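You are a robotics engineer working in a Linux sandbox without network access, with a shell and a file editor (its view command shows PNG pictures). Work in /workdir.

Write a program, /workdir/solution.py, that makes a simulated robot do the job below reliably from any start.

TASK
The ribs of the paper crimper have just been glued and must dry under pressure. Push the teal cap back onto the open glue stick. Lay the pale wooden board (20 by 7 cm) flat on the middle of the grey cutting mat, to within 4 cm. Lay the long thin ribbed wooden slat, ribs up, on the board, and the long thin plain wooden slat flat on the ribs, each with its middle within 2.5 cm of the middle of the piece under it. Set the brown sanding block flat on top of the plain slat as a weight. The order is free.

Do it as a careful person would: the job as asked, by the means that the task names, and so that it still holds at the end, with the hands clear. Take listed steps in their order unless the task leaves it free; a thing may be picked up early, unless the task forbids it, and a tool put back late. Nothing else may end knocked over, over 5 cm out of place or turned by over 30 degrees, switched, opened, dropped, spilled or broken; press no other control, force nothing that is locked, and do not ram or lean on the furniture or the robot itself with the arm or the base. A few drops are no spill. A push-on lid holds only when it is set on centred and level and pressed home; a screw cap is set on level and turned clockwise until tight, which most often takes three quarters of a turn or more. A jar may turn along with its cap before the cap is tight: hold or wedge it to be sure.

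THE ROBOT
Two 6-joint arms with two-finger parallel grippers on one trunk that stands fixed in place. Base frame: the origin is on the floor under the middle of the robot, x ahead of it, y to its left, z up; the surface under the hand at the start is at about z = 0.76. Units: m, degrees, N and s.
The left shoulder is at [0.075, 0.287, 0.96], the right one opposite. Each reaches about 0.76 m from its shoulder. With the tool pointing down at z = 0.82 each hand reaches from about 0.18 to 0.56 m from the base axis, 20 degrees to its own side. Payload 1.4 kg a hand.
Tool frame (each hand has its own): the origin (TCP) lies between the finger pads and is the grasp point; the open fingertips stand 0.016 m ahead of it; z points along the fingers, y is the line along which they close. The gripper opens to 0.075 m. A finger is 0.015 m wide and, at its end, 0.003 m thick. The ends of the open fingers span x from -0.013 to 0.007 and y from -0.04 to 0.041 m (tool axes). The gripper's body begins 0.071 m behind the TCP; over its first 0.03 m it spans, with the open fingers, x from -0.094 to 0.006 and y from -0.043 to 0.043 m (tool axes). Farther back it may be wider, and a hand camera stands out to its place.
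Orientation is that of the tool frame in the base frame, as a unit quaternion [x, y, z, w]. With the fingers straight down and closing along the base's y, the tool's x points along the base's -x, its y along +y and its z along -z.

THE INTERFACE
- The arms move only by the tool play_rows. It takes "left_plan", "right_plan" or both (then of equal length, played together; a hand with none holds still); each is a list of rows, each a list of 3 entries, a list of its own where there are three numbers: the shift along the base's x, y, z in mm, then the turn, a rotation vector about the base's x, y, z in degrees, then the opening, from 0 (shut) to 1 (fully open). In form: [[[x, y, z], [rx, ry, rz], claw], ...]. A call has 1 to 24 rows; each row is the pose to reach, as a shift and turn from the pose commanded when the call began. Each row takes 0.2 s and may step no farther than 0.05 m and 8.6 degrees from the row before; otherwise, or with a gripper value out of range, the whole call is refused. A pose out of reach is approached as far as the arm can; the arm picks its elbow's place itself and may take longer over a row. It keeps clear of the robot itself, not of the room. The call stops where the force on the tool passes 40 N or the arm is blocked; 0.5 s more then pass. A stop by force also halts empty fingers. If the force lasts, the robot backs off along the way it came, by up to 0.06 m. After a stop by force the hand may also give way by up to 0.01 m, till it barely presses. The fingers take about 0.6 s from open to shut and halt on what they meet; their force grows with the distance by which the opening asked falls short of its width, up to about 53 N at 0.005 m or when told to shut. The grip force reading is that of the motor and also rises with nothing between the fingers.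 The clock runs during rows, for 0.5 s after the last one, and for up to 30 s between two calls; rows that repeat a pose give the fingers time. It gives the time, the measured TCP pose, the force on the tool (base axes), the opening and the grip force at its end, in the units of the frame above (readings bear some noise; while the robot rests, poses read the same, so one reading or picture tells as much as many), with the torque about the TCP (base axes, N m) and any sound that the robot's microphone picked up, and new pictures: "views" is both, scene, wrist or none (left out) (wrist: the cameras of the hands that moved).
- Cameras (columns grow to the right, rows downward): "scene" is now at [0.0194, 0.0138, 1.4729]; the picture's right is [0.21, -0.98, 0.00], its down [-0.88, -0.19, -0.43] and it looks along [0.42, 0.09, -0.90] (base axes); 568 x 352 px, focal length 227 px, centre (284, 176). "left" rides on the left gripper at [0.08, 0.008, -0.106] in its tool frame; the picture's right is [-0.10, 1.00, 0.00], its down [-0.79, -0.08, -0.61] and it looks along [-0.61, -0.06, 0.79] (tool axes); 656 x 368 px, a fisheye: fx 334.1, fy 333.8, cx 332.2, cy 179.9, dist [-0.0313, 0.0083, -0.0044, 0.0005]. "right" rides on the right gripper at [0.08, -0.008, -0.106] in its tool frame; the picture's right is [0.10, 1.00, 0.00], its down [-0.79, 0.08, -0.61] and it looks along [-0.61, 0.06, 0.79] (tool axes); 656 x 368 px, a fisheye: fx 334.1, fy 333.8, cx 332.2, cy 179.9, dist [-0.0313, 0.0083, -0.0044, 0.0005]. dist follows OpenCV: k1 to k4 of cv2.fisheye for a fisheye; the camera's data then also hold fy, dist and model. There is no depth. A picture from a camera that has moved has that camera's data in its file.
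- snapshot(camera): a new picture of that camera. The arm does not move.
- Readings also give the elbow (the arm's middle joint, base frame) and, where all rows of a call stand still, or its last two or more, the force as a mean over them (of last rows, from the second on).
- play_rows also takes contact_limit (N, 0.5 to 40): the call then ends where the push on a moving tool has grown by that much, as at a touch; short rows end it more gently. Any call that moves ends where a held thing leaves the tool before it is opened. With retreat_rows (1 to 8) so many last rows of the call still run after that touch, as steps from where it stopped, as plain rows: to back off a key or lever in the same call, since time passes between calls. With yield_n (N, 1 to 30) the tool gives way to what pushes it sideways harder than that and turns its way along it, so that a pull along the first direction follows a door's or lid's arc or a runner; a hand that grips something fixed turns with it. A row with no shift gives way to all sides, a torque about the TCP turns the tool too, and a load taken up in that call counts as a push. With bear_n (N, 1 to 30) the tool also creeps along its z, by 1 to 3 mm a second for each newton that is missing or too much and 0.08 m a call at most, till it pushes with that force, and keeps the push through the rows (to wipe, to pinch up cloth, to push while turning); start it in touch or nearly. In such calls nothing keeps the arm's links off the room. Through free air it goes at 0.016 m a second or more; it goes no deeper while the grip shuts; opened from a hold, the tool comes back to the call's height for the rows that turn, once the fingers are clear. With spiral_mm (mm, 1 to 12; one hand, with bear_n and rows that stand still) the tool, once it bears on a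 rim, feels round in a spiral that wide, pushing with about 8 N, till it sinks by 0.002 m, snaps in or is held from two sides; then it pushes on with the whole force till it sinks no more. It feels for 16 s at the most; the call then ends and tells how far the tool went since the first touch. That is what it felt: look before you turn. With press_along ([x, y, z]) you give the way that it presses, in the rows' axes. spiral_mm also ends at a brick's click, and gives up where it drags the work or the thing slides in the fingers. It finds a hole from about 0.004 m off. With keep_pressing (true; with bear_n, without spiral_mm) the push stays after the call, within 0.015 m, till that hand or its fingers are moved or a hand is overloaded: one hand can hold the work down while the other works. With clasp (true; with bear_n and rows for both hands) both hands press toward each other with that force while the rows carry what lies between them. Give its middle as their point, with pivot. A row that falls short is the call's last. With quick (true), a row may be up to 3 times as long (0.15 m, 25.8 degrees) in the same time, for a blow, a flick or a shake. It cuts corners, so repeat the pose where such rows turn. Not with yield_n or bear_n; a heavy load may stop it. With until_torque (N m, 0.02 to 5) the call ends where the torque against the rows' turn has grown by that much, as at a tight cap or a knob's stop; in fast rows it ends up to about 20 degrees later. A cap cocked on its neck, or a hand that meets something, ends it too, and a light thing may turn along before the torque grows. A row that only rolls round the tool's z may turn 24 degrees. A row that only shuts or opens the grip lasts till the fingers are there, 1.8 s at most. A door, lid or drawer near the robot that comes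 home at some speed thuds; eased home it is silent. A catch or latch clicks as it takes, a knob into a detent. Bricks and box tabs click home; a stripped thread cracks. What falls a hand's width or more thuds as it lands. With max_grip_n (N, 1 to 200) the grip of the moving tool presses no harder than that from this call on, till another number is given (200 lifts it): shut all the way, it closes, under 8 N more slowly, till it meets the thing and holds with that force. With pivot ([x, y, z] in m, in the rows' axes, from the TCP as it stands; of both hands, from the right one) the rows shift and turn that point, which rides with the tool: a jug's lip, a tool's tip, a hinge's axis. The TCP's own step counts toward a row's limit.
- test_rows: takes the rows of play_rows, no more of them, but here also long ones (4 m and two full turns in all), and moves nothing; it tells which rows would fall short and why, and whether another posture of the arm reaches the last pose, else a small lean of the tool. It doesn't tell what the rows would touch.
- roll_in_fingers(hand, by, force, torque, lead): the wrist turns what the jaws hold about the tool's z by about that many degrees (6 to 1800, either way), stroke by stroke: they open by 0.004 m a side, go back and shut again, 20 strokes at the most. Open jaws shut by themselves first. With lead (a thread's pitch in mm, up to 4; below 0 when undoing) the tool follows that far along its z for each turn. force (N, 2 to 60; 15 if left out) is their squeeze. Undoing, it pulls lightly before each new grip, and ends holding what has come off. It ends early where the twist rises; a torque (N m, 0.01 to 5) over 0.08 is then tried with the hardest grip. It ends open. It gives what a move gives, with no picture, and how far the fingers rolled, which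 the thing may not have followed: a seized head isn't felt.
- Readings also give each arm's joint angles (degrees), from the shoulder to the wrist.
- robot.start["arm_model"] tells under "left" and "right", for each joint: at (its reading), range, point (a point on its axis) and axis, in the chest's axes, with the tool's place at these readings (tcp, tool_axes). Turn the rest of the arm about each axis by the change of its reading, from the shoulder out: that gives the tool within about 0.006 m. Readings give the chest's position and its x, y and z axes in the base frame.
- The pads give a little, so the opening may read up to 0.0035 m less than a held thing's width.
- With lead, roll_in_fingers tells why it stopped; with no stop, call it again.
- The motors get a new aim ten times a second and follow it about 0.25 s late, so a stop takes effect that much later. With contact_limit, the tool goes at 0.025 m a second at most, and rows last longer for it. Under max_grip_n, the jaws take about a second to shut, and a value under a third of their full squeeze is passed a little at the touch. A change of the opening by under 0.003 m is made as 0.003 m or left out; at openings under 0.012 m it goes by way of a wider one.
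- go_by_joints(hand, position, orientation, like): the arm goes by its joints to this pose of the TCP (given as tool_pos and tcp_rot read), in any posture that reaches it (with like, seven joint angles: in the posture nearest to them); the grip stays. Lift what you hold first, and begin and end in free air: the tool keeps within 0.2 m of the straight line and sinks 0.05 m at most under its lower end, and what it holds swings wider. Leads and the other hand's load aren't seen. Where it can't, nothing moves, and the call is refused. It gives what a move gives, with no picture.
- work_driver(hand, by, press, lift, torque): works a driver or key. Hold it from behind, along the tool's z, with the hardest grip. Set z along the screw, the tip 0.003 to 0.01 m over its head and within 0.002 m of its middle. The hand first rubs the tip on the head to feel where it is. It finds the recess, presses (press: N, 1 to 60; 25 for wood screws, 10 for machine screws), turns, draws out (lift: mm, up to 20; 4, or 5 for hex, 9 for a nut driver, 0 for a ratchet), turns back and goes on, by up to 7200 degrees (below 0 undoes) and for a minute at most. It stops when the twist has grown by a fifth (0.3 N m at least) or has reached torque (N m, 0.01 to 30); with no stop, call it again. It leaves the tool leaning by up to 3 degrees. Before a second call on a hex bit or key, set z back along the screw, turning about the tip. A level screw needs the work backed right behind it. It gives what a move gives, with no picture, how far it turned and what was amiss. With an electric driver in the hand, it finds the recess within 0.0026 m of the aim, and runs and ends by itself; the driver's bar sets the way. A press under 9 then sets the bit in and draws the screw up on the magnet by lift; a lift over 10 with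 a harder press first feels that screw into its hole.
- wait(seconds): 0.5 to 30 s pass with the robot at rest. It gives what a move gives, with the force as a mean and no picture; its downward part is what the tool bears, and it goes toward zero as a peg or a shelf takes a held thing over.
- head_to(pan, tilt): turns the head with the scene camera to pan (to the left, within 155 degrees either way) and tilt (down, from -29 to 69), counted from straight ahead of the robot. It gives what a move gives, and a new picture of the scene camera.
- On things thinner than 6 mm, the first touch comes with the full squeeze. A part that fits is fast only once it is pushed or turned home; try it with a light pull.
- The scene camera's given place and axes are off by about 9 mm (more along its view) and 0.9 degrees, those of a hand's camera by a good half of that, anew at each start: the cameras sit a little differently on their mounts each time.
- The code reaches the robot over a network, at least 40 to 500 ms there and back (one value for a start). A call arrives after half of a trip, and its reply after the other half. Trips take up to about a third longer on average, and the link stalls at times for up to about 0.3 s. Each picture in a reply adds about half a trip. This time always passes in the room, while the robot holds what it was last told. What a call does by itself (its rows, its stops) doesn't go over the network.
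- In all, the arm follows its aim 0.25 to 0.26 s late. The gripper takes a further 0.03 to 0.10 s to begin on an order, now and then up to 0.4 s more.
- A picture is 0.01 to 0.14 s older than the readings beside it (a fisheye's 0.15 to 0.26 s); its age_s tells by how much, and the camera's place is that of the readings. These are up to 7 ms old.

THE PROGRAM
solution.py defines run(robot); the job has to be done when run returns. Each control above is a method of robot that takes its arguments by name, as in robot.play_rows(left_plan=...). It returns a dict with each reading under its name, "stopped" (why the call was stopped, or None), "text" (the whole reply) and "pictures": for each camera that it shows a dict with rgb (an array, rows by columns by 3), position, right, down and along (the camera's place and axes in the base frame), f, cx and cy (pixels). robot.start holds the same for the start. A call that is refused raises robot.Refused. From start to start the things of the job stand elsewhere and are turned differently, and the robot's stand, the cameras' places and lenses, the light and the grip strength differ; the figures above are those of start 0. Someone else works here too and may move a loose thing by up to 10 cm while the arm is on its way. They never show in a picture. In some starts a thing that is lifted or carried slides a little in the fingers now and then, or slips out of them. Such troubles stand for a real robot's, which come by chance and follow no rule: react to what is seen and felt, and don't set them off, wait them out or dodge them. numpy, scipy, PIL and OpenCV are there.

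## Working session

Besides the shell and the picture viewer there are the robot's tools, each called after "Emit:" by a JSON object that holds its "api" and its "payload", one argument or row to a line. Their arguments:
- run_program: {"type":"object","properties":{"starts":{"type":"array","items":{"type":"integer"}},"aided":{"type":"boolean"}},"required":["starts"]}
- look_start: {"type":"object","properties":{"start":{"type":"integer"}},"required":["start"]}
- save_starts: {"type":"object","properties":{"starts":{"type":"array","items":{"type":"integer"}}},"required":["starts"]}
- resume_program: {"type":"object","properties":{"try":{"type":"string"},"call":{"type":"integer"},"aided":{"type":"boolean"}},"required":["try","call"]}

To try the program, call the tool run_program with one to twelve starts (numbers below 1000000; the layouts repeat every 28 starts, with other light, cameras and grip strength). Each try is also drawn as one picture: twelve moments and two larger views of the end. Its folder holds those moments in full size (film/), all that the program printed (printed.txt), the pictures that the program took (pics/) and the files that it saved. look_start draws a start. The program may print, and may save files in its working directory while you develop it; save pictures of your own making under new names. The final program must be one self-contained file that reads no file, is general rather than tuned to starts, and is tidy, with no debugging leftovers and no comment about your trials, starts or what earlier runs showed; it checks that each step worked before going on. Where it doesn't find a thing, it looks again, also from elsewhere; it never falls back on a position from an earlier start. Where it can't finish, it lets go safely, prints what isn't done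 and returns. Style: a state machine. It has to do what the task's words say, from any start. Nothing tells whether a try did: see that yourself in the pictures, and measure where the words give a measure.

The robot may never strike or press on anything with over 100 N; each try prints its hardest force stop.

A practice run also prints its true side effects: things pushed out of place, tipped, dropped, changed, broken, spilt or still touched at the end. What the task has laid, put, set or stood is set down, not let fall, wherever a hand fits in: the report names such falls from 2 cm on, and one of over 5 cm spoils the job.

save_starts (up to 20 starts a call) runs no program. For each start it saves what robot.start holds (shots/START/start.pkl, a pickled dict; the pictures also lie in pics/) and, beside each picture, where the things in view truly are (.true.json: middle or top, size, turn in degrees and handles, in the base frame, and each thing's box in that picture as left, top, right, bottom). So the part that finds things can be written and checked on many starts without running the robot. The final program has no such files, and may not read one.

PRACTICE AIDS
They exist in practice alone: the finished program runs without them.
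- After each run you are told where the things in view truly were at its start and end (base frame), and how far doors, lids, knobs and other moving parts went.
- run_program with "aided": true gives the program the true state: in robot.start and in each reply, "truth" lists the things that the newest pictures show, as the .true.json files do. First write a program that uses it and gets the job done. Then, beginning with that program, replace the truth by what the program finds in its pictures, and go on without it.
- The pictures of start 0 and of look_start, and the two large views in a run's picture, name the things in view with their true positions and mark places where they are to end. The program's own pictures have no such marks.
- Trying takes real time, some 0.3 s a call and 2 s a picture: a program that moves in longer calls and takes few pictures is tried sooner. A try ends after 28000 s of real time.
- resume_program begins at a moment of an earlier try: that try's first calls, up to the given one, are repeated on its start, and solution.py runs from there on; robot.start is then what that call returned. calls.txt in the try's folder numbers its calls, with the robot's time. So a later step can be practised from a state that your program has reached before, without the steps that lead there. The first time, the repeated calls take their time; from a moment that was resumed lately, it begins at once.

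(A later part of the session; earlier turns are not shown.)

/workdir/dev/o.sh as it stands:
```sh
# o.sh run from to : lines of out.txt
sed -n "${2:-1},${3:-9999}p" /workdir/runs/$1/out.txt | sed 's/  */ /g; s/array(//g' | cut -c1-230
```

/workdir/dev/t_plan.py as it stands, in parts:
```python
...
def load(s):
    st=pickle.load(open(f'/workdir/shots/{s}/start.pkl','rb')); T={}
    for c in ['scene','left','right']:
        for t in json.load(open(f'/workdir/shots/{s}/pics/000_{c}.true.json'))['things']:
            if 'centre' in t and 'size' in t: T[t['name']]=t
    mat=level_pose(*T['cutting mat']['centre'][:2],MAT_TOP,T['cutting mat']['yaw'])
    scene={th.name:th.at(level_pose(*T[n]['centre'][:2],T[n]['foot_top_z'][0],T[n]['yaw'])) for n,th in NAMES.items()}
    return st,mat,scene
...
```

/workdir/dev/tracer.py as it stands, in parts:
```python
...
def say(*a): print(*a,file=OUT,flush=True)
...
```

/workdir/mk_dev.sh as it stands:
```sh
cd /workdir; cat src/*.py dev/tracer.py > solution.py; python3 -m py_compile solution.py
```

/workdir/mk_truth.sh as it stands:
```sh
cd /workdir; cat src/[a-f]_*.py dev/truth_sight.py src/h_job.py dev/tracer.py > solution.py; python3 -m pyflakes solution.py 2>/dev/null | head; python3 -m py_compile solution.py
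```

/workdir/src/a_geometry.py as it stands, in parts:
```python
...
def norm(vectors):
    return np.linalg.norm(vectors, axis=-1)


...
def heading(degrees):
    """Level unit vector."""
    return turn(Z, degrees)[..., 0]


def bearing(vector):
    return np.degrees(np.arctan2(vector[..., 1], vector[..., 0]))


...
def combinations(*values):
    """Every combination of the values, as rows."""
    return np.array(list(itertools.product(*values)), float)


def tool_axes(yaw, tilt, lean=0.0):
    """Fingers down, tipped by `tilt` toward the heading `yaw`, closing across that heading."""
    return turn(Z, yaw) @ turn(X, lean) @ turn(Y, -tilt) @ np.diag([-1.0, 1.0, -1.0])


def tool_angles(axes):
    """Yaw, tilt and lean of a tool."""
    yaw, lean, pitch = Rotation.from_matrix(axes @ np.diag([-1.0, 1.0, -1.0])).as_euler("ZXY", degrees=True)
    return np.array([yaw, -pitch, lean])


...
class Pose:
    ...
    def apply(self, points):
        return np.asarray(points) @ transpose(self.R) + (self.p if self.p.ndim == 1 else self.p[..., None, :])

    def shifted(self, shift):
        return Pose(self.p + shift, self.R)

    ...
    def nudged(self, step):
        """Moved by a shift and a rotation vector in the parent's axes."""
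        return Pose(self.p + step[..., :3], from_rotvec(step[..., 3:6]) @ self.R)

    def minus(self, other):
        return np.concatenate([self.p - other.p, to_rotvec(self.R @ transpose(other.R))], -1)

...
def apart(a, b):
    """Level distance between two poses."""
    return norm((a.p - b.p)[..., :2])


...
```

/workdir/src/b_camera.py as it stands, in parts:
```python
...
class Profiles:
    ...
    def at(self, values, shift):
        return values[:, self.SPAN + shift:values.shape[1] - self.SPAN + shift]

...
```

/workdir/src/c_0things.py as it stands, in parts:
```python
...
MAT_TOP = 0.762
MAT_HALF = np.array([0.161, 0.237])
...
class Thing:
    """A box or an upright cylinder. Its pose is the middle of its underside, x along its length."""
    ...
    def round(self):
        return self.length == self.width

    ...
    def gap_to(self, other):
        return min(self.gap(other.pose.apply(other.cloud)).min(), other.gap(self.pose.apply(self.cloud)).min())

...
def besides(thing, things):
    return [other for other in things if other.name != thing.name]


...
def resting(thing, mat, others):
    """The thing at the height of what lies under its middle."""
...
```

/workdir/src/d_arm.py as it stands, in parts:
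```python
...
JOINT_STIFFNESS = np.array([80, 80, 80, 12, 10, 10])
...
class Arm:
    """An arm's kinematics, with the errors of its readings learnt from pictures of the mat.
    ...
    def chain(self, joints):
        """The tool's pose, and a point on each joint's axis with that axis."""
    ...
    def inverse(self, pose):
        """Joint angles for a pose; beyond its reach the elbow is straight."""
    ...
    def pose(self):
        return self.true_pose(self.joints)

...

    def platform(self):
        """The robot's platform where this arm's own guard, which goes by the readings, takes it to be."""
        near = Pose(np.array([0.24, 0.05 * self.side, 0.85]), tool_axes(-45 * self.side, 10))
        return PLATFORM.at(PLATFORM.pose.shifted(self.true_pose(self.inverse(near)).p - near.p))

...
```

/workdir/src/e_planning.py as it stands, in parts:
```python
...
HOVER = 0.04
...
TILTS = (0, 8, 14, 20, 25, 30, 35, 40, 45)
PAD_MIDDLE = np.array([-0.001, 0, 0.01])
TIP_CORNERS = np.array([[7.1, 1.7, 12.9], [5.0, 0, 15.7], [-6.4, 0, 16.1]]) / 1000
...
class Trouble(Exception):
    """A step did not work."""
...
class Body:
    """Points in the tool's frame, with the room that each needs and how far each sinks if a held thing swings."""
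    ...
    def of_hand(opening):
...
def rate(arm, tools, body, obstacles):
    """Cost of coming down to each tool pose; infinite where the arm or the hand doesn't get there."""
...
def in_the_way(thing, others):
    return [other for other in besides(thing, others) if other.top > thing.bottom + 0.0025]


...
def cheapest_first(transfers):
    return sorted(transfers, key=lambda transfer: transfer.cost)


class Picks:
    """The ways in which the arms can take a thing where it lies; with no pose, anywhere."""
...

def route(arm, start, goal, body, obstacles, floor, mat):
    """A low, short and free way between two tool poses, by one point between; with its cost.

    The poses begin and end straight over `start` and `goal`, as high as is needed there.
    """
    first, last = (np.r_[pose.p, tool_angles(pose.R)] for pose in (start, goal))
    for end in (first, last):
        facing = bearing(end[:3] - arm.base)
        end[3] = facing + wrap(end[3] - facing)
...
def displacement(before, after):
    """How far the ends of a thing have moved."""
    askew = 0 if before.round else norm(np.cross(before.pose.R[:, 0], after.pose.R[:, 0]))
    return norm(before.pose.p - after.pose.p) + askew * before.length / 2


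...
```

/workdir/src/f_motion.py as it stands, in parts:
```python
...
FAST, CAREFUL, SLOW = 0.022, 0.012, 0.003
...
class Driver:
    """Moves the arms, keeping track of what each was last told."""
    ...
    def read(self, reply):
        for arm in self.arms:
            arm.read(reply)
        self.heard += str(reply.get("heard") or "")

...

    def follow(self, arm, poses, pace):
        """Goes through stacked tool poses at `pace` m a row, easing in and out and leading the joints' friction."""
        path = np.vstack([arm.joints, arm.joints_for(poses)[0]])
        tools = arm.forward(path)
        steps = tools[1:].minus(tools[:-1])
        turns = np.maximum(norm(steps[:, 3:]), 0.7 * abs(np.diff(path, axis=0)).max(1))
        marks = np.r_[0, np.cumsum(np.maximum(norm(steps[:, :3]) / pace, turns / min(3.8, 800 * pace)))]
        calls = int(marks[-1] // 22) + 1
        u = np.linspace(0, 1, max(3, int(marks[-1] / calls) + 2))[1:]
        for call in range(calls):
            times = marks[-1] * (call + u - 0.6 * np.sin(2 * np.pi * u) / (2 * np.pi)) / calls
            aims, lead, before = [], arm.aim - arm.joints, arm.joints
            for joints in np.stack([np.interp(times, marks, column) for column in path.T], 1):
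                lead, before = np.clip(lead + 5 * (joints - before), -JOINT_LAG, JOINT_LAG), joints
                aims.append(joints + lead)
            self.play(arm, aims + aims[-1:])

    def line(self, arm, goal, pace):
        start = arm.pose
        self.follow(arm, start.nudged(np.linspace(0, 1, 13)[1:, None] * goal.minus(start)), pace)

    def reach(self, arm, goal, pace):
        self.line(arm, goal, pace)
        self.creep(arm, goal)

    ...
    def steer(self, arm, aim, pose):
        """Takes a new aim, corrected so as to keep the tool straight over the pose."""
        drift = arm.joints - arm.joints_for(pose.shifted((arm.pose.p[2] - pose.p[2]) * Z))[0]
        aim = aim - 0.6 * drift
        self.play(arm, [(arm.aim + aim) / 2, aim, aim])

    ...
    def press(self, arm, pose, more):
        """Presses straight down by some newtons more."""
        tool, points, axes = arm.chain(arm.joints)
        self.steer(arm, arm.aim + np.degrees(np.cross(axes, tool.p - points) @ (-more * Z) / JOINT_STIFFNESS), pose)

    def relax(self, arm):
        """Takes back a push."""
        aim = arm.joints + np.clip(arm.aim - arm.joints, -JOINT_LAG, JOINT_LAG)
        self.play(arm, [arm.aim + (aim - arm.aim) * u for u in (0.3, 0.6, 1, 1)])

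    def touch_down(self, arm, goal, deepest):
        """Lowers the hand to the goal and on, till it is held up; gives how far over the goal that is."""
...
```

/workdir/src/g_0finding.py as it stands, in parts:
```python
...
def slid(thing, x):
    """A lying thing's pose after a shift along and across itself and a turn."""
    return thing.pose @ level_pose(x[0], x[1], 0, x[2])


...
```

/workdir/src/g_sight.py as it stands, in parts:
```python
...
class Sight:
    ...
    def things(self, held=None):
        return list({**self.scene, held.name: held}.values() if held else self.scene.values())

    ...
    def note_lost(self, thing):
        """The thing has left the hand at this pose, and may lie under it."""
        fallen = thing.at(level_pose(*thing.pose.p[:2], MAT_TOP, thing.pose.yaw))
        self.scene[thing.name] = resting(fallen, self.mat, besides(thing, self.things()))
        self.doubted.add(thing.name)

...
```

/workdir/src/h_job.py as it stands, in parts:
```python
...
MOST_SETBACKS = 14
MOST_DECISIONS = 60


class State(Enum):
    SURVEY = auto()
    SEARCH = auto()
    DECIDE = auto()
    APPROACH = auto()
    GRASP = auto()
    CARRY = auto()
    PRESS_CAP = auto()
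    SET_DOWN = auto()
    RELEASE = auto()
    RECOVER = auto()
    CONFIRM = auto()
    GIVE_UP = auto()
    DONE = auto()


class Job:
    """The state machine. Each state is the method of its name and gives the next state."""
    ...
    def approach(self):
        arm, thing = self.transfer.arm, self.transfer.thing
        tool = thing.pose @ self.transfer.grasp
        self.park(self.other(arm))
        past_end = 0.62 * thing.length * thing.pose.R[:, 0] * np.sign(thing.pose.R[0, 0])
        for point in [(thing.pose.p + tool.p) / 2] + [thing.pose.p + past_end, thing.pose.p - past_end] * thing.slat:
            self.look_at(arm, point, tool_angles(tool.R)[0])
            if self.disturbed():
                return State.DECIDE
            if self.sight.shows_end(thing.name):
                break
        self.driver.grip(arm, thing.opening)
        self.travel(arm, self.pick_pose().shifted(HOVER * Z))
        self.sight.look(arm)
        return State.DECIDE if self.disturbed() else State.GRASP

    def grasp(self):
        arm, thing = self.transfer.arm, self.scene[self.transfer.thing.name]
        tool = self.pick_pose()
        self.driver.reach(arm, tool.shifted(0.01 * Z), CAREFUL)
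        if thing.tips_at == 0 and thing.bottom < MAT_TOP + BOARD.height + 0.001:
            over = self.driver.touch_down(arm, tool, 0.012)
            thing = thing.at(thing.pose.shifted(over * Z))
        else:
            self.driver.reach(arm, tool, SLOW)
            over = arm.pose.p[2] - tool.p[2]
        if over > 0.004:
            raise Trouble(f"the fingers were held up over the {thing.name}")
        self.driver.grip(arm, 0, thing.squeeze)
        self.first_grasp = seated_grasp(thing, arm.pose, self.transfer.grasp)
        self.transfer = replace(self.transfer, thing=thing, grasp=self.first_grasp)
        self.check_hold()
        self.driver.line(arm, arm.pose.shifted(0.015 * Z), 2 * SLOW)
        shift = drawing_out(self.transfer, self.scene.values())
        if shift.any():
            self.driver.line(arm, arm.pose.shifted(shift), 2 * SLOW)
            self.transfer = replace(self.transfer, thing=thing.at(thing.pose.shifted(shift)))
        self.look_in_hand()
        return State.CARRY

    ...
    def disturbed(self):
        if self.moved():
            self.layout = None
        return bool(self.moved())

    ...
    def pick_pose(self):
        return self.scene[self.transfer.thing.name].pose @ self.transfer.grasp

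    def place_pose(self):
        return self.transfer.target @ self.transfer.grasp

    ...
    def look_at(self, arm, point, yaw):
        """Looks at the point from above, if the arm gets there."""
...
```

```bash
cd /workdir && cat > dev/t_moved2.py <<'E'
import sys; sys.path.insert(0,'/workdir/dev')
sys.argv=sys.argv[:1]
from t_plan import *
out=[]
for s in (1,3,7,8,9,11,14,15,16,17,21,22,26,27):
    st,mat,scene=load(s); arms=[Arm(n,st) for n in('left','right')]; scene.pop('cap')
    for name in ('board','ribbed slat','sanding block'):
        for r in (0.055,0.075,0.095):
          for a in range(-90,91,15):
            th=scene[name].at(scene[name].pose.shifted(r*heading(a)))
            if any(th.gap_to(o)<0.01 for o in besides(th,scene.values())): continue
            if Picks(arms,th,list(scene.values()),leaning=True).options: continue
            P=th.pose.apply(np.clip(th.cloud,-np.r_[th.half-.01,1],np.r_[th.half-.01,1]))
            d=min(norm((P-arm.base)[:,:2]).min() for arm in arms)
            out.append((name,s,r,a,d))
for name in ('board','ribbed slat','sanding block'):
    d=np.array([o[-1] for o in out if o[0]==name]); print(name,len(d),np.percentile(d,[0,10,25,50,75,90,100]) if len(d) else '',[(d<x).mean().round(2) for x in (.66,.67,.68,.70,.72)])
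pickle.dump(out,open('/tmp/far.pkl','wb'))
E
python3 dev/t_moved2.py
```

```text
board 3 [0.556 0.561 0.569 0.581 0.583 0.584 0.585] [np.float64(1.0), np.float64(1.0), np.float64(1.0), np.float64(1.0), np.float64(1.0)]
ribbed slat 114 [0.602 0.645 0.66  0.671 0.684 0.698 0.716] [np.float64(0.25), np.float64(0.46), np.float64(0.68), np.float64(0.91), np.float64(1.0)]
sanding block 41 [0.585 0.589 0.597 0.61  0.622 0.63  0.638] [np.float64(1.0), np.float64(1.0), np.float64(1.0), np.float64(1.0), np.float64(1.0)]
```

```bash
cd /workdir && cat src/g_sight.py; cat dev/inject_along.py
```

```text
# ---------------------------------------------------------------- keeping track

HEAD_POSES = ((0, 58), (-12, 52), (12, 64), (12, 48), (-12, 66))
WORK_REACH, MOVE_REACH = 0.36, 0.13
BLIND_ZONE = replace(PLATFORM, length=PLATFORM.length + 0.06)


def mat_border(mat):
    """Strips along the mat's edges, where from afar its colour and the table's blend into that of wood."""
    middles = [level_pose(*MAT_HALF[k % 2] * heading(90 * k), 90 * k + 90) for k in range(4)]
    return [Thing("border", 2 * MAT_HALF[1 - k % 2], 0.022, 0.005, pose=mat @ middles[k]) for k in range(4)]


@dataclass
class Sighting:
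    """A guess at a thing's place, and how the picture bears it out."""

    guess: Thing
    fit: Fit

    @staticmethod
    def of(view, guess, others):
        return Sighting(guess, fit_lying(view, guess, others))

    @property
    def support(self):
        """The fit's support, counted in as many marks as it takes to know the thing."""
        return self.fit.support / (11 + 60 * self.guess.length)

    @property
    def thing(self):
        return self.guess.at(slid(self.guess, self.fit.x))

    @property
    def shows_end(self):
        """Without an end in sight, the thing might lie anywhere along its length."""
        return np.linalg.inv(self.fit.information + np.eye(3))[0, 0] < 0.004 ** 2

    @property
    def clear(self):
        return self.shows_end and self.fit.share > (0.55 if self.guess.hue is CORK else 0.73)

    def blended(self, view):
        """Between the guess and the fit; the nearer the camera, the more the fit counts."""
        scale = np.array([1, 1, np.degrees(2 / self.guess.length)])
        known = np.diag((0.0015 * scale) ** 2)
        noise = np.diag((0.0005 * (view.grain(self.guess.pose.p) / 0.0006) ** 2 * scale) ** 2)
        noise += np.linalg.inv(self.fit.information + np.diag((1 / scale) ** 2))
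        precision = np.linalg.inv(known + noise)
        step = self.fit.x if self.fit.x @ precision @ self.fit.x > 9 else known @ precision @ self.fit.x
        return self.guess.at(slid(self.guess, step))


class Sight:
    """What the pictures have shown of the mat and the things."""

    def __init__(self, driver):
        self.driver = driver
        self.mat = self.last_look = None
        self.scene, self.whites = {}, {}
        self.doubted, self.ruled_out = set(KINDS), []
        self.capped = False

    def missing(self):
        return sorted(self.doubted)

    def things(self, held=None):
        return list({**self.scene, held.name: held}.values() if held else self.scene.values())

    def note_capped(self):
        self.capped = True
        self.doubted.discard(CAP.name)
        del self.scene[CAP.name]

    def note_placed(self, thing):
        self.scene[thing.name] = thing
        self.doubted.discard(thing.name)

    def note_lost(self, thing):
        """The thing has left the hand at this pose, and may lie under it."""
        fallen = thing.at(level_pose(*thing.pose.p[:2], MAT_TOP, thing.pose.yaw))
        self.scene[thing.name] = resting(fallen, self.mat, besides(thing, self.things()))
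        self.doubted.add(thing.name)

    def distrust(self, thing):
        """The thing counts as missing till it is seen elsewhere, or here from close by."""
        self.doubted.add(thing.name)
        self.ruled_out.append(thing)

    def survey(self):
        """Looks with the head, from more sides while something is missing."""
        for pan, tilt in HEAD_POSES:
            view = View(self.driver.robot.head_to(pan=pan, tilt=tilt)["pictures"]["scene"])
            if self.place_head(view):
                self.balance(view, "scene", self.things())
                self.update(view)
                if not self.missing():
                    break
        if self.mat is None:
            raise Trouble("the cutting mat is not found")

    def place_head(self, view):
        mat = self.mat or find_mat(view)
        fit = register(view, mat, HEAD_DOUBT, self.things(), search=True)
        if fit.agreeing < 80 or fit.share < 0.6:
            return False
        self.mat, view.pose = mat, view.pose.nudged(fit.x)
        return True

    def hand_view(self, arm, held=None):
        """A picture of the hand's camera, placed by the mat in it."""
        self.driver.settle()
        view = View(self.driver.robot.snapshot(camera=arm.name)["pictures"][arm.name])
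        if held is None and arm.finger_fits < 4:
            arm.fit_fingers(view)
        arm.hide_hand(view)
        if arm.finger_fits:
            arm.learn(view, self.mat, self.things(held))
        self.balance(view, arm.name, self.things(held))
        return view

    def look(self, arm):
        self.last_look = self.hand_view(arm)
        if arm.calibrated:
            self.update(self.last_look)

    def shows_end(self, name):
        """Whether the last look of an empty hand has shown where the thing ends."""
        thing = self.scene[name]
        sighting = Sighting.of(self.last_look, thing, [BLIND_ZONE, *besides(thing, self.things())])
        return self.last_look.faces(thing) and sighting.clear

    def look_in_hand(self, arm, thing, grasp):
        """Looks with a hand that holds the thing; gives the tool's pose in the thing's frame."""
        view = self.hand_view(arm, thing.at(arm.pose @ grasp.inverse()))
        tool = view.pose @ arm.camera_in_tool().inverse()
        grasp = fit_held(view, thing, tool, grasp, besides(thing, self.things()))
        self.update(view, thing.at(tool @ grasp.inverse()))
        return grasp

    def balance(self, view, camera, things):
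        white = mat_white(view, self.mat, things)
        if white is not None:
            self.whites[camera] = white
        view.balance(self.whites.get(camera, np.ones(3)))

    def update(self, view, held=None):
        """Checks each thing against the picture, and seeks those that are not where they were."""
        for kind in (STICK, CAP, BLOCK, BOARD, PLAIN, RIBBED):
            if (held and held.name == kind.name) or not self.can_be_told(kind, held):
                continue
            others = [BLIND_ZONE, *besides(kind, self.things(held))]
            if kind.slat and not view.close:
                others += mat_border(self.mat)
            found = self.locate(view, OPEN_STICK if kind is STICK and not self.capped else kind, others)
            if found:
                self.note_placed(kind.at(found.pose))
            elif kind.name not in self.doubted and self.times_missed(self.scene[kind.name]) < 2:
                self.doubted.add(kind.name)
                self.ruled_out += [self.scene[kind.name]] * view.close

    def can_be_told(self, kind, held):
        """The label of a glue stick that is missing passes for the cap, and the plain slat may cover the ribs."""
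        sure = {thing.name: thing for thing in self.things(held) if thing.name not in self.doubted}
        if kind is RIBBED and RIBBED.name in sure and PLAIN.name in sure:
            return displacement(sure[RIBBED.name], sure[PLAIN.name]) > 0.02
        return kind is not CAP or (STICK.name in sure and not self.capped)

    def locate(self, view, kind, others):
        """The thing where the picture shows it, or where it was if that can't be seen; None if it is gone."""
        known, sure = kind.name in self.scene, kind.name not in self.doubted
        last = resting(kind.at(self.scene[kind.name].pose), self.mat, others) if known else kind.at(self.mat)
        enough = 0.7 if kind is RIBBED else 1
        best = kept = Sighting.of(view, last, others)
        well_seen = view.faces(last)
        mere_glimpse = sure and kind.flat and view.close and not well_seen
        borne_out = kept.fit.share > 0.6
        if well_seen and not kind.round:
            borne_out = kept.support > 1 and kept.fit.share > 0.93 and kept.shows_end
        if not (sure and borne_out):
            guesses = candidates(view, last, MOVE_REACH, 20, others)
            if not sure:
                guesses += candidates(view, kind.at(self.mat), WORK_REACH, 90, others)
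            least = max(1.6 if kind.round else enough, 1.05 * kept.support + 0.2) if sure else enough
            for guess in (guess for guess in guesses if view.faces(guess) or not mere_glimpse):
                for sighting in self.clear_sightings(view, guess, last if sure else None, others):
                    if sighting.support > least and self.credible(view, sighting, others):
                        best, least = sighting, sighting.support
        if best is not kept:
            turned = 0 if kind.round else wrap(best.thing.pose.yaw - last.pose.yaw, 180)
            return kind.at(level_pose(*best.thing.pose.p, last.pose.yaw + turned))
        if kind is CAP and self.scene[STICK.name].gap(last.pose.p) < 0.008:
            return None
        refuted = kept.support < -0.5 and kept.fit.share < 0.35 and not mere_glimpse
        if refuted and not (kind.round and axis_has_hue(view, last, others, unseen=True)):
            return None
        if not (sure or known and kept.support > enough and kept.clear and self.credible(view, kept, others)):
            return None
        return kept.blended(view) if well_seen and kept.fit.share > 0.55 and kept.fit.agreeing >= 12 else last

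    def clear_sightings(self, view, guess, last, others):
        """A slat's ends are sought along its length; if none shows, it is left abreast of its last place."""
        def sighted(thing, along=0.0):
            return Sighting.of(view, resting(thing.at(slid(thing, (along, 0, 0))), self.mat, others), others)

        first = sighted(guess)
        if not guess.slat or first.support <= 0 or (first.clear and first.fit.share > 0.93):
            return [first] if first.clear else []
        shifted = (sighted(first.thing, along) for along in np.arange(-0.06, 0.061, 0.02))
        clear = [sighting for sighting in shifted if sighting.clear]
        if clear or last is None:
            return clear
        abreast = sighted(first.thing, first.thing.pose.inverse().apply(last.pose.p)[0])
        return [abreast] if abreast.fit.share > 0.9 else []

    def credible(self, view, sighting, others):
        """The head's view does not count where a closer one has found nothing."""
        thing = sighting.thing
        shows_ribs = thing.hue is RIBS and view.grain(thing.pose.p) < 0.0015 and sighting.fit.share > 0.85
        return (shows_ribs or has_its_hue(view, thing, others)) and (view.close or not self.times_missed(thing))

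    def times_missed(self, thing):
        """How often a hand's view has missed the thing here; if it is found here time and again, that view errs."""
        return sum(gone.name == thing.name and gone.gap(thing.pose.p) < 0.005 for gone in self.ruled_out)




_next=Job.next_transfer
def _inj(self):
    done=self.__dict__.setdefault('injected',set())
    if self.sight.capped:
        level=stacked(self.scene,self.sight.mat)
        if level in (1,2) and level not in done:
            done.add(level); t=self.scene[STACK[level].name]
            rng=np.random.default_rng(int(abs(t.pose.p[0])*1e6)); d=rng.uniform(.03,.11)*(1 if rng.random()<.3 else -1)*np.sign(t.pose.R[0,0])
            self.scene[t.name]=t.at(slid(t,(d,0,0))); say('   INJECT',t.name,round(d*1e3))
    return _next(self)
Job.next_transfer=_inj
```

```bash
cd /workdir && python3 - <<'E'
import re
def sub(f,a,b):
    s=open(f).read(); assert s.count(a)==1,(f,a,s.count(a)); open(f,'w').write(s.replace(a,b))
sub('src/d_arm.py','''    def platform(self):''','''    def give(self, newtons):
        """How far the joints' aims must lie beyond the joints for the tool to press straight down with this force."""
        tool, points, axes = self.chain(self.joints)
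        return np.degrees(np.cross(axes, tool.p - points) @ (-newtons * Z) / JOINT_STIFFNESS)

    def platform(self):''')
sub('src/f_motion.py','''        tool, points, axes = arm.chain(arm.joints)
        self.steer(arm, arm.aim + np.degrees(np.cross(axes, tool.p - points) @ (-more * Z) / JOINT_STIFFNESS), pose)''','''        self.steer(arm, arm.aim + arm.give(more), pose)''')
sub('src/f_motion.py','''    def follow(self, arm, poses, pace):
        """Goes through stacked tool poses at `pace` m a row, easing in and out and leading the joints' friction."""''','''    def follow(self, arm, poses, pace, pressing=0.0):
        """Goes through stacked tool poses at `pace` m a row, easing in and out and leading the joints' friction."""''')
sub('src/f_motion.py','aims.append(joints + lead)','aims.append(joints + lead + arm.give(pressing))')
sub('src/f_motion.py','''    def line(self, arm, goal, pace):
        start = arm.pose
        self.follow(arm, start.nudged(np.linspace(0, 1, 13)[1:, None] * goal.minus(start)), pace)''','''    def line(self, arm, goal, pace, pressing=0.0):
        start = arm.pose
        self.follow(arm, start.nudged(np.linspace(0, 1, 13)[1:, None] * goal.minus(start)), pace, pressing)''')
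sub('src/e_planning.py','''def route(arm, start''','''class Drag(Transfer):
    """The shut fingertips press on the thing and slide it."""


def drags(arms, mat, thing, others):
    """Ways to slide a thing that lies too far out toward an arm, without meeting the mat's edge or another thing."""
    inner = np.maximum([*thing.half, 0] - np.array(max(thing.height, 0.018)), 0)
    spots = thing.pose.apply(np.clip(thing.cloud, -inner, inner) + thing.height * Z)
    obstacles, found = in_the_way(thing, others), []
    edges = [Thing("mat", *2 * MAT_HALF, 0, pose=mat)] if thing.bottom < MAT_TOP - 0.001 else []
    for arm, (yaw, tilt, lean) in itertools.product(arms, DRAG_ANGLES):
        spot = spots[norm(spots - arm.base).argmin()]
        facing = bearing(spot - arm.base)
        axes = tool_axes(facing + yaw, tilt, lean)
        tool = Pose(spot - axes @ [0, 0, 0.016], axes)
        for aside, length in combinations(range(-60, 61, 15), (0.04, 0.06, 0.08, 0.1)):
            shift = -length * heading(facing + aside)
            moved = thing.at(thing.pose.shifted(shift))
            if all(moved.gap_to(other) > 0.005 for other in obstacles + edges):
                cost = rate(arm, tool.shifted(np.array([0 * shift, shift])), Body.of_hand(0), obstacles).sum()
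                cost += 100 * apart(tool.shifted(shift), Pose(arm.base, axes))
                found.append(Drag(arm, replace(thing, opening=0), thing.pose.inverse() @ tool, moved.pose, cost))
    return cheapest_first(drag for drag in found if drag.cost < np.inf)


def route(arm, start''')
sub('src/e_planning.py','''PAD_MIDDLE =''','''DRAG_ANGLES = ((0, 45, 0), (-90, 0, 50), (90, 0, -50))
PAD_MIDDLE =''')
sub('src/h_job.py','''    GRASP = auto()
''','''    DRAG = auto()
    GRASP = auto()
''')
sub('src/h_job.py','''        return State.DECIDE if self.disturbed() else State.GRASP
''','''        if self.disturbed():
            return State.DECIDE
        return State.DRAG if isinstance(self.transfer, Drag) else State.GRASP

    def drag(self):
        arm, thing, target = self.transfer.arm, self.scene[self.transfer.thing.name], self.transfer.target
        self.driver.reach(arm, self.pick_pose().shifted(0.01 * Z), CAREFUL)
        self.driver.touch_down(arm, self.pick_pose(), 0.012)
        self.driver.line(arm, self.place_pose(), 2 * SLOW, DRAG_FORCE)
        self.driver.relax(arm)
        self.driver.line(arm, arm.pose.shifted(HOVER * Z), 2 * SLOW)
        self.sight.note_lost(thing.at(target))
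        self.look_at(arm, target.p, bearing(target.p - arm.base))
        if displacement(thing, self.scene[thing.name]) < 0.02:
            raise Trouble(f"the {thing.name} did not slide along")
        self.layout = None
        return State.DECIDE
''')
sub('src/h_job.py','''MOST_DECISIONS = 60
''','''MOST_DECISIONS = 60
DRAG_FORCE = 3.0
''')
E
cat > dev/inject_drag.py <<'E'

_next=Job.next_transfer
def _inj(self):
    k=self.__dict__.setdefault('injected',0); self.injected+=1
    name,angles=DRAGTEST[k]
    global DRAG_ANGLES
    DRAG_ANGLES=(angles,)
    ds=drags(self.arms,self.sight.mat,self.scene[name],list(self.scene.values()))
    say('   INJECT drag',name,angles,len(ds))
    if not ds: return _inj(self)
    return ds[0]
Job.next_transfer=_inj
_dec=Job.decide
def _d(self):
    if self.__dict__.get('injected',0)>=len(DRAGTEST): return State.DONE
    try: return _dec(self)
    except IndexError: return State.DONE
Job.decide=_d
_line=Driver.line
def _ln(self,arm,goal,pace,pressing=0.0):
    _line(self,arm,goal,pace,pressing)
    if pressing: say('   dragged',((arm.pose.p-goal.p)*1e3).round(1),'F',arm.force)
Driver.line=_ln
E
cat > dev/t_drags.py <<'E'
import sys; sys.path.insert(0,'/workdir/dev')
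sys.argv=sys.argv[:1]
from t_plan import *
for s in (7,9,14,27):
    st,mat,scene=load(s); arms=[Arm(n,st) for n in('left','right')]
    M=Thing("mat", *2 * MAT_HALF, 0, pose=mat)
    for n in ('ribbed slat','sanding block'):
        t0=time.time(); th=scene[n]; d=drags(arms,mat,th,list(scene.values()))
        print(s,n,'gap to mat %.3f'%th.gap_to(M),len(d),[(x.arm.name,(x.target.p-th.pose.p)[:2].round(3),tool_angles((th.pose@x.grasp).R).round(),round(x.cost,1)) for x in d[:1]],'%.1fs'%(time.time()-t0))
E
python3 dev/t_drags.py
```

```text
7 ribbed slat gap to mat 0.113 108 [('right', array([-0.099,  0.016]), array([-9., 45.,  0.]), np.float64(42.3))] 0.7s
7 sanding block gap to mat -0.119 180 [('left', array([-0.097,  0.023]), array([-13.,  45.,   0.]), np.float64(42.8))] 0.6s
9 ribbed slat gap to mat 0.101 70 [('right', array([-0.099, -0.016]), array([-81.,   0.,  50.]), np.float64(51.6))] 0.6s
9 sanding block gap to mat -0.160 216 [('left', array([-0.096,  0.029]), array([-17.,  45.,   0.]), np.float64(42.4))] 0.6s
14 ribbed slat gap to mat 0.137 57 [('right', array([-0.094, -0.033]), array([-86.,  -0.,  50.]), np.float64(51.6))] 0.6s
14 sanding block gap to mat -0.133 148 [('left', array([-0.098,  0.021]), array([-12.,  45.,   0.]), np.float64(44.6))] 0.6s
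27 ribbed slat gap to mat 0.145 84 [('right', array([-0.1  , -0.001]), array([-89.,  -0.,  50.]), np.float64(48.1))] 0.6s
27 sanding block gap to mat -0.144 23 [('left', array([-0.076, -0.024]), array([-27.,  45.,   0.]), np.float64(38.7))] 0.5s
```

```bash
cd /workdir && sh mk_dev.sh && cat dev/inject_drag.py >> solution.py && cat >> solution.py <<'E'
_run=run
def run(robot):
    global DRAGTEST
    k=int(abs(robot.start['pictures']['scene']['position'][0])*1e5)%3
    A=[(0,45,0),(-90,0,50),(90,0,-50)]
    DRAGTEST=[('ribbed slat',A[k]),('sanding block',A[(k+1)%3]),('ribbed slat',A[(k+1)%3])]
    _run(robot)
E
python3 -m py_compile solution.py
```

```text
(no output)
```

Emit:
{"api": "run_program", "payload": {
  "starts": [9,14,37,42],
  "aided": true
}}

```text
start 9: the program ran to its end; ended at 242 s after 87 calls; force stops 0; side effects: none; picture: runs/042_start9/film.png
truly, at the start (base frame, m): glue stick middle [0.321, -0.075, 0.806], turned -129.0 degrees; scrap board middle [0.456, -0.144, 0.768], turned -141.0 degrees; cutting mat top [0.517, 0.019, 0.762], turned -45.0 degrees; three-rib crimper slat middle [0.771, -0.112, 0.762], turned 45.0 degrees; spare slat middle [0.286, 0.138, 0.762], turned 45.0 degrees; sanding block middle [0.578, 0.12, 0.777], turned 102.0 degrees; glue stick cap middle [0.332, -0.021, 0.774], turned -45.0 degrees; cutting mat middle [0.517, 0.019, 0.761], turned -45.0 degrees
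truly, at the end (base frame, m): glue stick middle [0.321, -0.075, 0.806], turned -129.0 degrees; scrap board middle [0.456, -0.144, 0.768], turned -141.0 degrees; cutting mat top [0.517, 0.019, 0.762], turned -45.0 degrees; three-rib crimper slat middle [0.771, -0.112, 0.762], turned 45.0 degrees; spare slat middle [0.286, 0.138, 0.762], turned 45.0 degrees; sanding block middle [0.569, 0.126, 0.777], turned 102.0 degrees; glue stick cap middle [0.332, -0.021, 0.774], turned -45.0 degrees
truly, parts that move: pen button slides from 0 (shut) to 5 (open) mm: -0 at the start, -0 to -0 on the way, -0 at the end; spring clamp arm turns from 0 (shut) to 36 (open) degrees: -0 at the start, -0 to -0 on the way, -0 at the end; spring clamp arm turns from 0 (shut) to 36 (open) degrees: -0 at the start, -0 to -0 on the way, -0 at the end; spring clamp arm turns from 0 (shut) to 36 (open) degrees: -0 at the start, -0 to -0 on the way, -0 at the end
DRAG: the ribbed slat did not slide along
DRAG: the sanding block did not slide along
DRAG: the ribbed slat did not slide along

start 14: the program ran to its end; ended at 245 s after 84 calls; force stops 0; side effects: none; picture: runs/042_start14/film.png
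truly, at the start (base frame, m): glue stick middle [0.415, 0.029, 0.806], turned -59.0 degrees; scrap board middle [0.494, -0.153, 0.768], turned -112.0 degrees; cutting mat top [0.517, 0.019, 0.762], turned -45.0 degrees; three-rib crimper slat middle [0.772, -0.161, 0.762], turned 45.0 degrees; spare slat middle [0.43, 0.228, 0.762], turned 45.0 degrees; sanding block middle [0.602, 0.157, 0.777], turned 83.0 degrees; glue stick cap middle [0.332, -0.021, 0.774], turned -45.0 degrees; cutting mat middle [0.517, 0.019, 0.761], turned -45.0 degrees
truly, at the end (base frame, m): glue stick middle [0.415, 0.029, 0.806], turned -59.0 degrees; scrap board middle [0.494, -0.153, 0.768], turned -112.0 degrees; cutting mat top [0.517, 0.019, 0.762], turned -45.0 degrees; three-rib crimper slat middle [0.773, -0.161, 0.762], turned 45.0 degrees; spare slat middle [0.43, 0.228, 0.762], turned 45.0 degrees; sanding block middle [0.598, 0.158, 0.777], turned 83.0 degrees; ballpoint pen middle [0.7, -0.371, 0.768], turned -144.0 degrees; pen button middle [0.647, -0.41, 0.767], slid to -0.0 (shut 0.0, open 0.005); cutting mat middle [0.517, 0.019, 0.761], turned -45.0 degrees; glue stick cap middle [0.332, -0.021, 0.774], turned -45.0 degrees; pink bag print middle [0.875, -0.399, 0.771], its own corners [[0.876, -0.655, 0.76], [1.113, -0.305, 0.76], [0.874, -0.143, 0.76], [0.637, -0.492, 0.76]], 100% lying open
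truly, parts that move: pen button slides from 0 (shut) to 5 (open) mm: -0 at the start, -0 to -0 on the way, -0 at the end; spring clamp arm turns from 0 (shut) to 36 (open) degrees: -0 at the start, -0 to -0 on the way, -0 at the end; spring clamp arm turns from 0 (shut) to 36 (open) degrees: -0 at the start, -0 to -0 on the way, -0 at the end; spring clamp arm turns from 0 (shut) to 36 (open) degrees: -0 at the start, -0 to -0 on the way, -0 at the end
DRAG: the ribbed slat did not slide along
DRAG: the sanding block did not slide along

start 37: the program ran to its end; ended at 193 s after 69 calls; force stops 0; side effects: none; picture: runs/042_start37/film.png
truly, at the start (base frame, m): glue stick middle [0.321, -0.075, 0.806], turned -129.0 degrees; scrap board middle [0.456, -0.144, 0.768], turned -141.0 degrees; cutting mat top [0.517, 0.019, 0.762], turned -45.0 degrees; three-rib crimper slat middle [0.771, -0.112, 0.762], turned 45.0 degrees; spare slat middle [0.286, 0.138, 0.762], turned 45.0 degrees; sanding block middle [0.578, 0.12, 0.777], turned 102.0 degrees; glue stick cap middle [0.332, -0.021, 0.774], turned -45.0 degrees; cutting mat middle [0.517, 0.019, 0.761], turned -45.0 degrees
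truly, at the end (base frame, m): glue stick middle [0.321, -0.075, 0.806], turned -129.0 degrees; scrap board middle [0.456, -0.144, 0.768], turned -141.0 degrees; cutting mat top [0.517, 0.019, 0.762], turned -45.0 degrees; three-rib crimper slat middle [0.77, -0.112, 0.762], turned 45.0 degrees; spare slat middle [0.286, 0.138, 0.762], turned 45.0 degrees; sanding block middle [0.555, 0.124, 0.777], turned 105.0 degrees; cutting mat middle [0.517, 0.019, 0.761], turned -45.0 degrees; ballpoint pen middle [0.7, -0.371, 0.768], turned -144.0 degrees; glue stick cap middle [0.332, -0.021, 0.774], turned -45.0 degrees; pen button middle [0.647, -0.41, 0.767], slid to -0.0 (shut 0.0, open 0.005); pink bag print middle [0.875, -0.399, 0.771], its own corners [[0.876, -0.655, 0.76], [1.113, -0.305, 0.76], [0.874, -0.143, 0.76], [0.637, -0.492, 0.76]], 100% lying open
truly, parts that move: pen button slides from 0 (shut) to 5 (open) mm: -0 at the start, -0 to -0 on the way, -0 at the end; spring clamp arm turns from 0 (shut) to 36 (open) degrees: -0 at the start, -0 to -0 on the way, -0 at the end; spring clamp arm turns from 0 (shut) to 36 (open) degrees: -0 at the start, -0 to -0 on the way, -0 at the end; spring clamp arm turns from 0 (shut) to 36 (open) degrees: -0 at the start, -0 to -0 on the way, -0 at the end

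start 42: the program ran to its end; ended at 200 s after 69 calls; force stops 0; side effects: none; picture: runs/042_start42/film.png
truly, at the start (base frame, m): glue stick middle [0.415, 0.029, 0.806], turned -59.0 degrees; scrap board middle [0.494, -0.153, 0.768], turned -112.0 degrees; cutting mat top [0.517, 0.019, 0.762], turned -45.0 degrees; three-rib crimper slat middle [0.772, -0.161, 0.762], turned 45.0 degrees; spare slat middle [0.43, 0.228, 0.762], turned 45.0 degrees; sanding block middle [0.602, 0.157, 0.777], turned 83.0 degrees; glue stick cap middle [0.332, -0.021, 0.774], turned -45.0 degrees; cutting mat middle [0.517, 0.019, 0.761], turned -45.0 degrees
truly, at the end (base frame, m): glue stick middle [0.415, 0.029, 0.806], turned -59.0 degrees; scrap board middle [0.494, -0.153, 0.768], turned -112.0 degrees; cutting mat top [0.517, 0.019, 0.762], turned -45.0 degrees; three-rib crimper slat middle [0.772, -0.161, 0.762], turned 45.0 degrees; spare slat middle [0.43, 0.228, 0.762], turned 45.0 degrees; sanding block middle [0.525, 0.117, 0.777], turned 86.0 degrees; glue stick cap middle [0.332, -0.021, 0.774], turned -45.0 degrees
truly, parts that move: pen button slides from 0 (shut) to 5 (open) mm: -0 at the start, -0 to -0 on the way, -0 at the end; spring clamp arm turns from 0 (shut) to 36 (open) degrees: -0 at the start, -0 to -0 on the way, -0 at the end; spring clamp arm turns from 0 (shut) to 36 (open) degrees: -0 at the start, -0 to -0 on the way, -0 at the end; spring clamp arm turns from 0 (shut) to 36 (open) degrees: -0 at the start, -0 to -0 on the way, -0 at the end
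DRAG: the ribbed slat did not slide along
DRAG: the ribbed slat did not slide along
```

```bash
cd /workdir && for s in 9 14 37 42; do echo $s; sh dev/o.sh 042_start$s | grep -v 'surve\|searc' | cut -c1-150; done
```

```text
9
 INJECT drag ribbed slat (-90, 0, 50) 33
== ribbed slat right tilt -0 lean 50 off 82 cost 51.7 [ 0.772 -0.115 0.76 ] 45 -> [ 0.674 -0.13 0.76 ] 45 0s t=43 call 12
 look 3 r appro 298/299 j3.3 *ribbed[0.2 2.2 0.5 0.2 0. ] 
 look 4 r appro 9/9 j0.0 *ribbed[0.2 2.2 0.5 0.2 0. ] 
 touch [ 0.3 2.2 -0.5] aim depth -6.7 F [-1.2 0.2 2.3]
 dragged [-3.4 -2.1 -7.4] F [ 4.2 0.8 -2. ]
 look 5 r drag 388/388 j1.0 ~ribbed104 *ribbed[1.4 1.2 0.5 0.6 0. ] 
!! drag Trouble('the ribbed slat did not slide along') call 34
 INJECT drag sanding block (90, 0, -50) 72
== sanding block left tilt -0 lean -50 off 27 cost 43.5 [0.581 0.116 0.762] -77 -> [0.496 0.169 0.762] -77 0s t=112 call 36
 look 7 l appro 298/312 j1.1 *sandin[0.4 0.3 0. 0.2 0. ] 
 look 8 l appro 86/99 j5.2 *sandin[ 0.5 -0. 0. 0.1 0. ] 
 touch [ 0.3 -3.6 1.9] aim depth -10.2 F [-0.6 -0.7 3. ]
 dragged [-16. 3.5 -19.9] F [ 2.3 -1.1 -2.6]
 look 9 l drag 312/342 j0.3 ~sandin90 *sandin[0.3 0.4 0. 0.1 0. ] 
!! drag Trouble('the sanding block did not slide along') call 60
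 INJECT drag ribbed slat (90, 0, -50) 13
== ribbed slat right tilt -0 lean -50 off -83 cost 53.6 [ 0.775 -0.114 0.76 ] 46 -> [ 0.697 -0.177 0.76 ] 46 0s t=180 call 63
 look 11 r appro 293/294 j0.2 *ribbed[1.5 1.3 0.5 0.5 0. ] 
 look 12 r appro 16/17 j0.0 *ribbed[2.4 0.4 0.5 0.2 0. ] 
 touch [ 0.1 -0.8 0.6] aim depth -6.0 F [-2.6 -0.3 2.5]
 dragged [-2.4 7.2 -7. ] F [ 4.2 2.2 -0.4]
 look 13 r drag 328/330 j1.1 ~ribbed100 *ribbed[1.4 1.8 0.5 0.7 0. ] 
!! drag Trouble('the ribbed slat did not slide along') call 85
end t=242 call 87
14
 INJECT drag ribbed slat (0, 45, 0) 14
== ribbed slat right tilt 45 lean 0 off -105 cost 53.1 [ 0.78 -0.151 0.76 ] 45 -> [ 0.686 -0.186 0.76 ] 45 0s t=46 call 13
 look 3 r appro 224/224 j4.1 *ribbed[ 1. 1.4 0.5 -0.2 0. ] 
 look 4 r appro 62/65 j5.3 *ribbed[ 1. 1.4 0.5 -0.2 0. ] 
 touch [2.8 0.2 1.7] aim depth -17.3 F [-4.3 0.5 2.8]
 dragged [5.6 4. 0.1] F [ 5.3 1. -0.9]
 look 5 r drag 328/329 j1.2 ~ribbed104 *ribbed[1.3 0.6 0.5 0.5 0. ] 
!! drag Trouble('the ribbed slat did not slide along') call 36
 INJECT drag sanding block (-90, 0, 50) 55
== sanding block left tilt -0 lean 50 off -26 cost 45.2 [0.609 0.163 0.762] -96 -> [0.511 0.183 0.762] -96 0s t=116 call 38
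 look 7 l appro 437/438 j1.1 *sandin[0.5 0.3 0. 0. 0. ] 
 look 8 l appro 133/139 j5.8 *sandin[0.3 0.4 0. 0.1 0. ] 
 touch [0.3 2.6 1.4] aim depth -16.4 F [-2.7 1.4 2.5]
 dragged [-16. 4.3 -21.4] F [ 3.1 -0.2 -1.2]
 look 9 l drag 302/312 j1.9 ~sandin95 *sandin[0.5 1.1 0. 0.4 0. ] 
!! drag Trouble('the sanding block did not slide along') call 60
 INJECT drag ribbed slat (-90, 0, 50) 29
== ribbed slat right tilt -0 lean 50 off 90 cost 52.8 [ 0.782 -0.152 0.76 ] 46 -> [ 0.688 -0.187 0.76 ] 46 0s t=189 call 63
 look 11 r appro 252/254 j0.7 *ribbed[1.4 0.6 0.5 0.4 0. ] 
 look 12 r appro 0/0 j0.0 *ribbed[1.4 0.6 0.5 0.4 0. ] 
 touch [1.5 1.9 0.3] aim depth -5.1 F [-4.7 0.9 2.9]
 dragged [-0.6 2.3 -3.5] F [ 4.5 0.6 -0.5]
 look 13 r drag 319/321 j0.5 ~ribbed84 *ribbed[-20.4 0.3 0.5 -0.3 0. ] 
end t=244 call 84
37
 INJECT drag ribbed slat (0, 45, 0) 25
== ribbed slat right tilt 45 lean 0 off -114 cost 52.5 [ 0.772 -0.097 0.76 ] 44 -> [ 0.682 -0.14 0.76 ] 44 0s t=48 call 14
 look 5 r appro 239/240 j1.8 *ribbed[23.1 2.6 0.5 0.1 0. ] 
 look 6 r appro 102/105 j1.6 ~ribbed22 *ribbed[ 1.7 3.3 0.5 -0.1 0. ] 
 disturbed [('ribbed slat', 22)]
 INJECT drag sanding block (-90, 0, 50) 72
== sanding block left tilt 0 lean 50 off -27 cost 42.0 [0.567 0.119 0.762] -78 -> [0.467 0.123 0.762] -78 0s t=74 call 23
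 look 7 l appro 454/455 j0.7 *sandin[ 0.6 -0. 0. -0.1 0. ] 
 look 8 l appro 156/162 j5.0 *sandin[ 0.3 -0.1 0. -0.3 0. ] 
 touch [-0.5 3. 1.5] aim depth -14.0 F [-1.7 0.6 2.6]
 dragged [-15.1 6. -18.6] F [ 3. 0.2 -2.9]
 look 9 l drag 314/361 j1.7 ~sandin80 *sandin[0.1 0.8 0. 0.7 0. ] 
 INJECT drag ribbed slat (-90, 0, 50) 33
== ribbed slat right tilt -0 lean 50 off 79 cost 50.1 [ 0.757 -0.112 0.76 ] 44 -> [ 0.658 -0.128 0.76 ] 44 0s t=135 call 48
 look 10 r appro 286/287 j0.8 *ribbed[1.7 2.6 0.5 0.1 0. ] 
 look 11 r appro 10/11 j0.0 *ribbed[1.7 2.6 0.5 0.1 0. ] 
 touch [ 0.3 1.9 -0. ] aim depth -4.3 F [-4.9 -0.1 3.7]
 dragged [ 0.5 -1.7 -3.4] F [3.3 1.5 0.2]
 look 12 r drag 375/376 j0.9 *ribbed[-79.3 60.2 0.5 -0.1 0. ] ['ribbed slat']
end t=192 call 69
42
 INJECT drag ribbed slat (90, 0, -50) 12
== ribbed slat right tilt -0 lean -50 off -87 cost 56.6 [ 0.775 -0.142 0.76 ] 45 -> [ 0.712 -0.22 0.76 ] 45 0s t=44 call 13
 look 3 r appro 241/241 j4.2 *ribbed[0.6 2.1 0.5 0. 0. ] 
 look 4 r appro 0/0 j0.0 ~ribbed7 *ribbed[ 1.4 -3.5 0.5 -0.4 0. ] 
 touch [-1.9 0.1 -0.8] aim depth -10.3 F [0.3 0.1 1.7]
 dragged [-2.2 9.4 -7.5] F [ 3.4 1.6 -0.9]
 look 5 r drag 235/236 j0.5 ~ribbed101 *ribbed[ 0.7 0.1 0.5 -0.2 0. ] 
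!! drag Trouble('the ribbed slat did not slide along') call 34
 INJECT drag sanding block (0, 45, 0) 36
== sanding block left tilt 45 lean 0 off -2 cost 44.3 [0.603 0.171 0.762] -96 -> [0.504 0.19 0.762] -96 0s t=111 call 37
 look 7 l appro 367/368 j1.9 *sandin[0.3 0.5 0. 0.1 0. ] 
 look 8 l appro 180/238 j6.8 ~sandin90 *sandin[ 0.6 1.1 0. -0.1 0. ] 
 disturbed [('sanding block', 90)]
 INJECT drag ribbed slat (0, 45, 0) 15
== ribbed slat right tilt 45 lean 0 off -105 cost 52.5 [ 0.778 -0.144 0.76 ] 46 -> [ 0.685 -0.18 0.76 ] 46 0s t=131 call 45
 look 9 r appro 233/233 j0.7 *ribbed[ 1. 0. 0.5 -0.3 0. ] 
 look 10 r appro 54/55 j3.4 *ribbed[ 1. 0. 0.5 -0.3 0. ] 
 touch [ 4. -0.1 2.3] aim depth -17.0 F [0.1 0.1 3.4]
 dragged [ 2.9 3.4 -2.4] F [ 4.2 0.8 -0.6]
 look 11 r drag 305/306 j0.6 ~ribbed102 *ribbed[1.3 0.6 0.5 0.5 0. ] 
!! drag Trouble('the ribbed slat did not slide along') call 67
end t=200 call 69
```

```bash
cd /workdir && grep -n "def slid" -A6 src/*.py && python3 - <<'E'
def sub(f,a,b):
    s=open(f).read(); assert s.count(a)==1,(f,a,s.count(a)); open(f,'w').write(s.replace(a,b))
s=open('src/e_planning.py').read()
i,j=s.index('class Drag('),s.index('def route(arm')
s=s[:i]+'''@dataclass
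class Drag(Transfer):
    """The shut fingers come down behind the thing and draw it nearer by this level stroke."""

    stroke: np.ndarray


def drags(arms, mat, thing, others):
    """Ways to draw a thing nearer that lies too far out, short of the mat's edge and of other things."""
    obstacles, hand, half = in_the_way(thing, others), Body.of_hand(0), thing.length / 2
    edges = [Thing("mat", *2 * MAT_HALF, 0, pose=mat)] * (thing.bottom < MAT_TOP - 0.001)
    found = []
    for arm, (yaw, tilt, lean) in itertools.product(arms, DRAG_ANGLES):
        end, side, _ = np.sign(thing.pose.inverse().apply(arm.base))
        along, inward = end * (half - 0.028) * thing.slat, side * thing.pose.R[:, 1]
        for gap, length in combinations((0.008, 0.012, 0.016, 0.022, 0.03), (0.04, 0.06, 0.08)):
            tip = thing.pose.apply([along, -side * (thing.width / 2 + gap), max(thing.height - 0.012, 0)])
            axes = tool_axes(bearing(tip - arm.base) + yaw, tilt, lean)
            tool, stroke = Pose(tip - axes @ [0, 0, 0.016], axes), (gap + length) * inward
            aside = side * length / (1 + (along / half) ** 2)
            moved = thing.at(slid(thing, (0, aside, np.degrees(aside * along / half ** 2))))
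            if all(moved.gap_to(other) > 0.005 for other in obstacles + edges):
                cost = rate(arm, tool[None], hand, [thing, *obstacles])[0] - 50 * length
                cost += rate(arm, tool.shifted(stroke)[None], hand, obstacles)[0]
                grasp = thing.pose.inverse() @ tool
                found.append(Drag(arm, replace(thing, opening=0), grasp, moved.pose, cost, stroke))
    return cheapest_first(drag for drag in found if drag.cost < np.inf)


'''+s[j:]
open('src/e_planning.py','w').write(s)
sub('src/h_job.py','''        self.driver.reach(arm, self.pick_pose().shifted(0.01 * Z), CAREFUL)
        self.driver.touch_down(arm, self.pick_pose(), 0.012)
        self.driver.line(arm, self.place_pose(), 2 * SLOW, DRAG_FORCE)
''','''        tool = self.pick_pose()
        self.driver.reach(arm, tool.shifted(0.01 * Z), CAREFUL)
        self.driver.line(arm, tool, SLOW)
        self.driver.line(arm, tool.shifted(self.transfer.stroke), 2 * SLOW, DRAG_FORCE * thing.flat)
''')
sub('src/h_job.py','DRAG_FORCE = 3.0','DRAG_FORCE = 2.0')
E
cat > dev/t_drags.py <<'E'
import sys; sys.path.insert(0,'/workdir/dev')
sys.argv=sys.argv[:1]
import t_plan
from t_plan import *
exec(open('/workdir/src/g_0finding.py').read(),vars(t_plan))
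far=pickle.load(open('/tmp/far.pkl','rb')); res={}
for name,s,r,a,d in far:
    st,mat,scene=load(s); arms=[Arm(n,st) for n in('left','right')]; scene.pop('cap')
    th=scene[name]=resting(scene[name].at(scene[name].pose.shifted(r*heading(a))),mat,[]); k=0; how=''
    while k<3 and not Picks(arms,th,list(scene.values()),leaning=True).options:
        ds=drags(arms,mat,th,list(scene.values()))
        if not ds: k=-1-k; break
        how=how or str((tool_angles(ds[0].grasp.R)[1:]).round())
        th=scene[name]=th.at(ds[0].target); k+=1
    res.setdefault((name,k,how),[]).append(d)
for k,v in sorted(res.items()): print(k,len(v),'%.3f..%.3f'%(min(v),max(v)))
E
python3 dev/t_drags.py
```

```text
src/g_0finding.py:95:def slid(thing, x):
src/g_0finding.py-96-    """A lying thing's pose after a shift along and across itself and a turn."""
src/g_0finding.py-97-    return thing.pose @ level_pose(x[0], x[1], 0, x[2])
src/g_0finding.py-98-
src/g_0finding.py-99-
src/g_0finding.py-100-def fit_lying(view, thing, others, spread=0.004):
src/g_0finding.py-101-    if thing.hue is RIBS and view.grain(thing.pose.p) > 0.0026:Traceback (most recent call last):
  File "/workdir/dev/t_drags.py", line 11, in <module>
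    ds=drags(arms,mat,th,list(scene.values()))
  File "<string>", line 1094, in drags
TypeError: can't multiply sequence by non-int of type 'numpy.bool'
```

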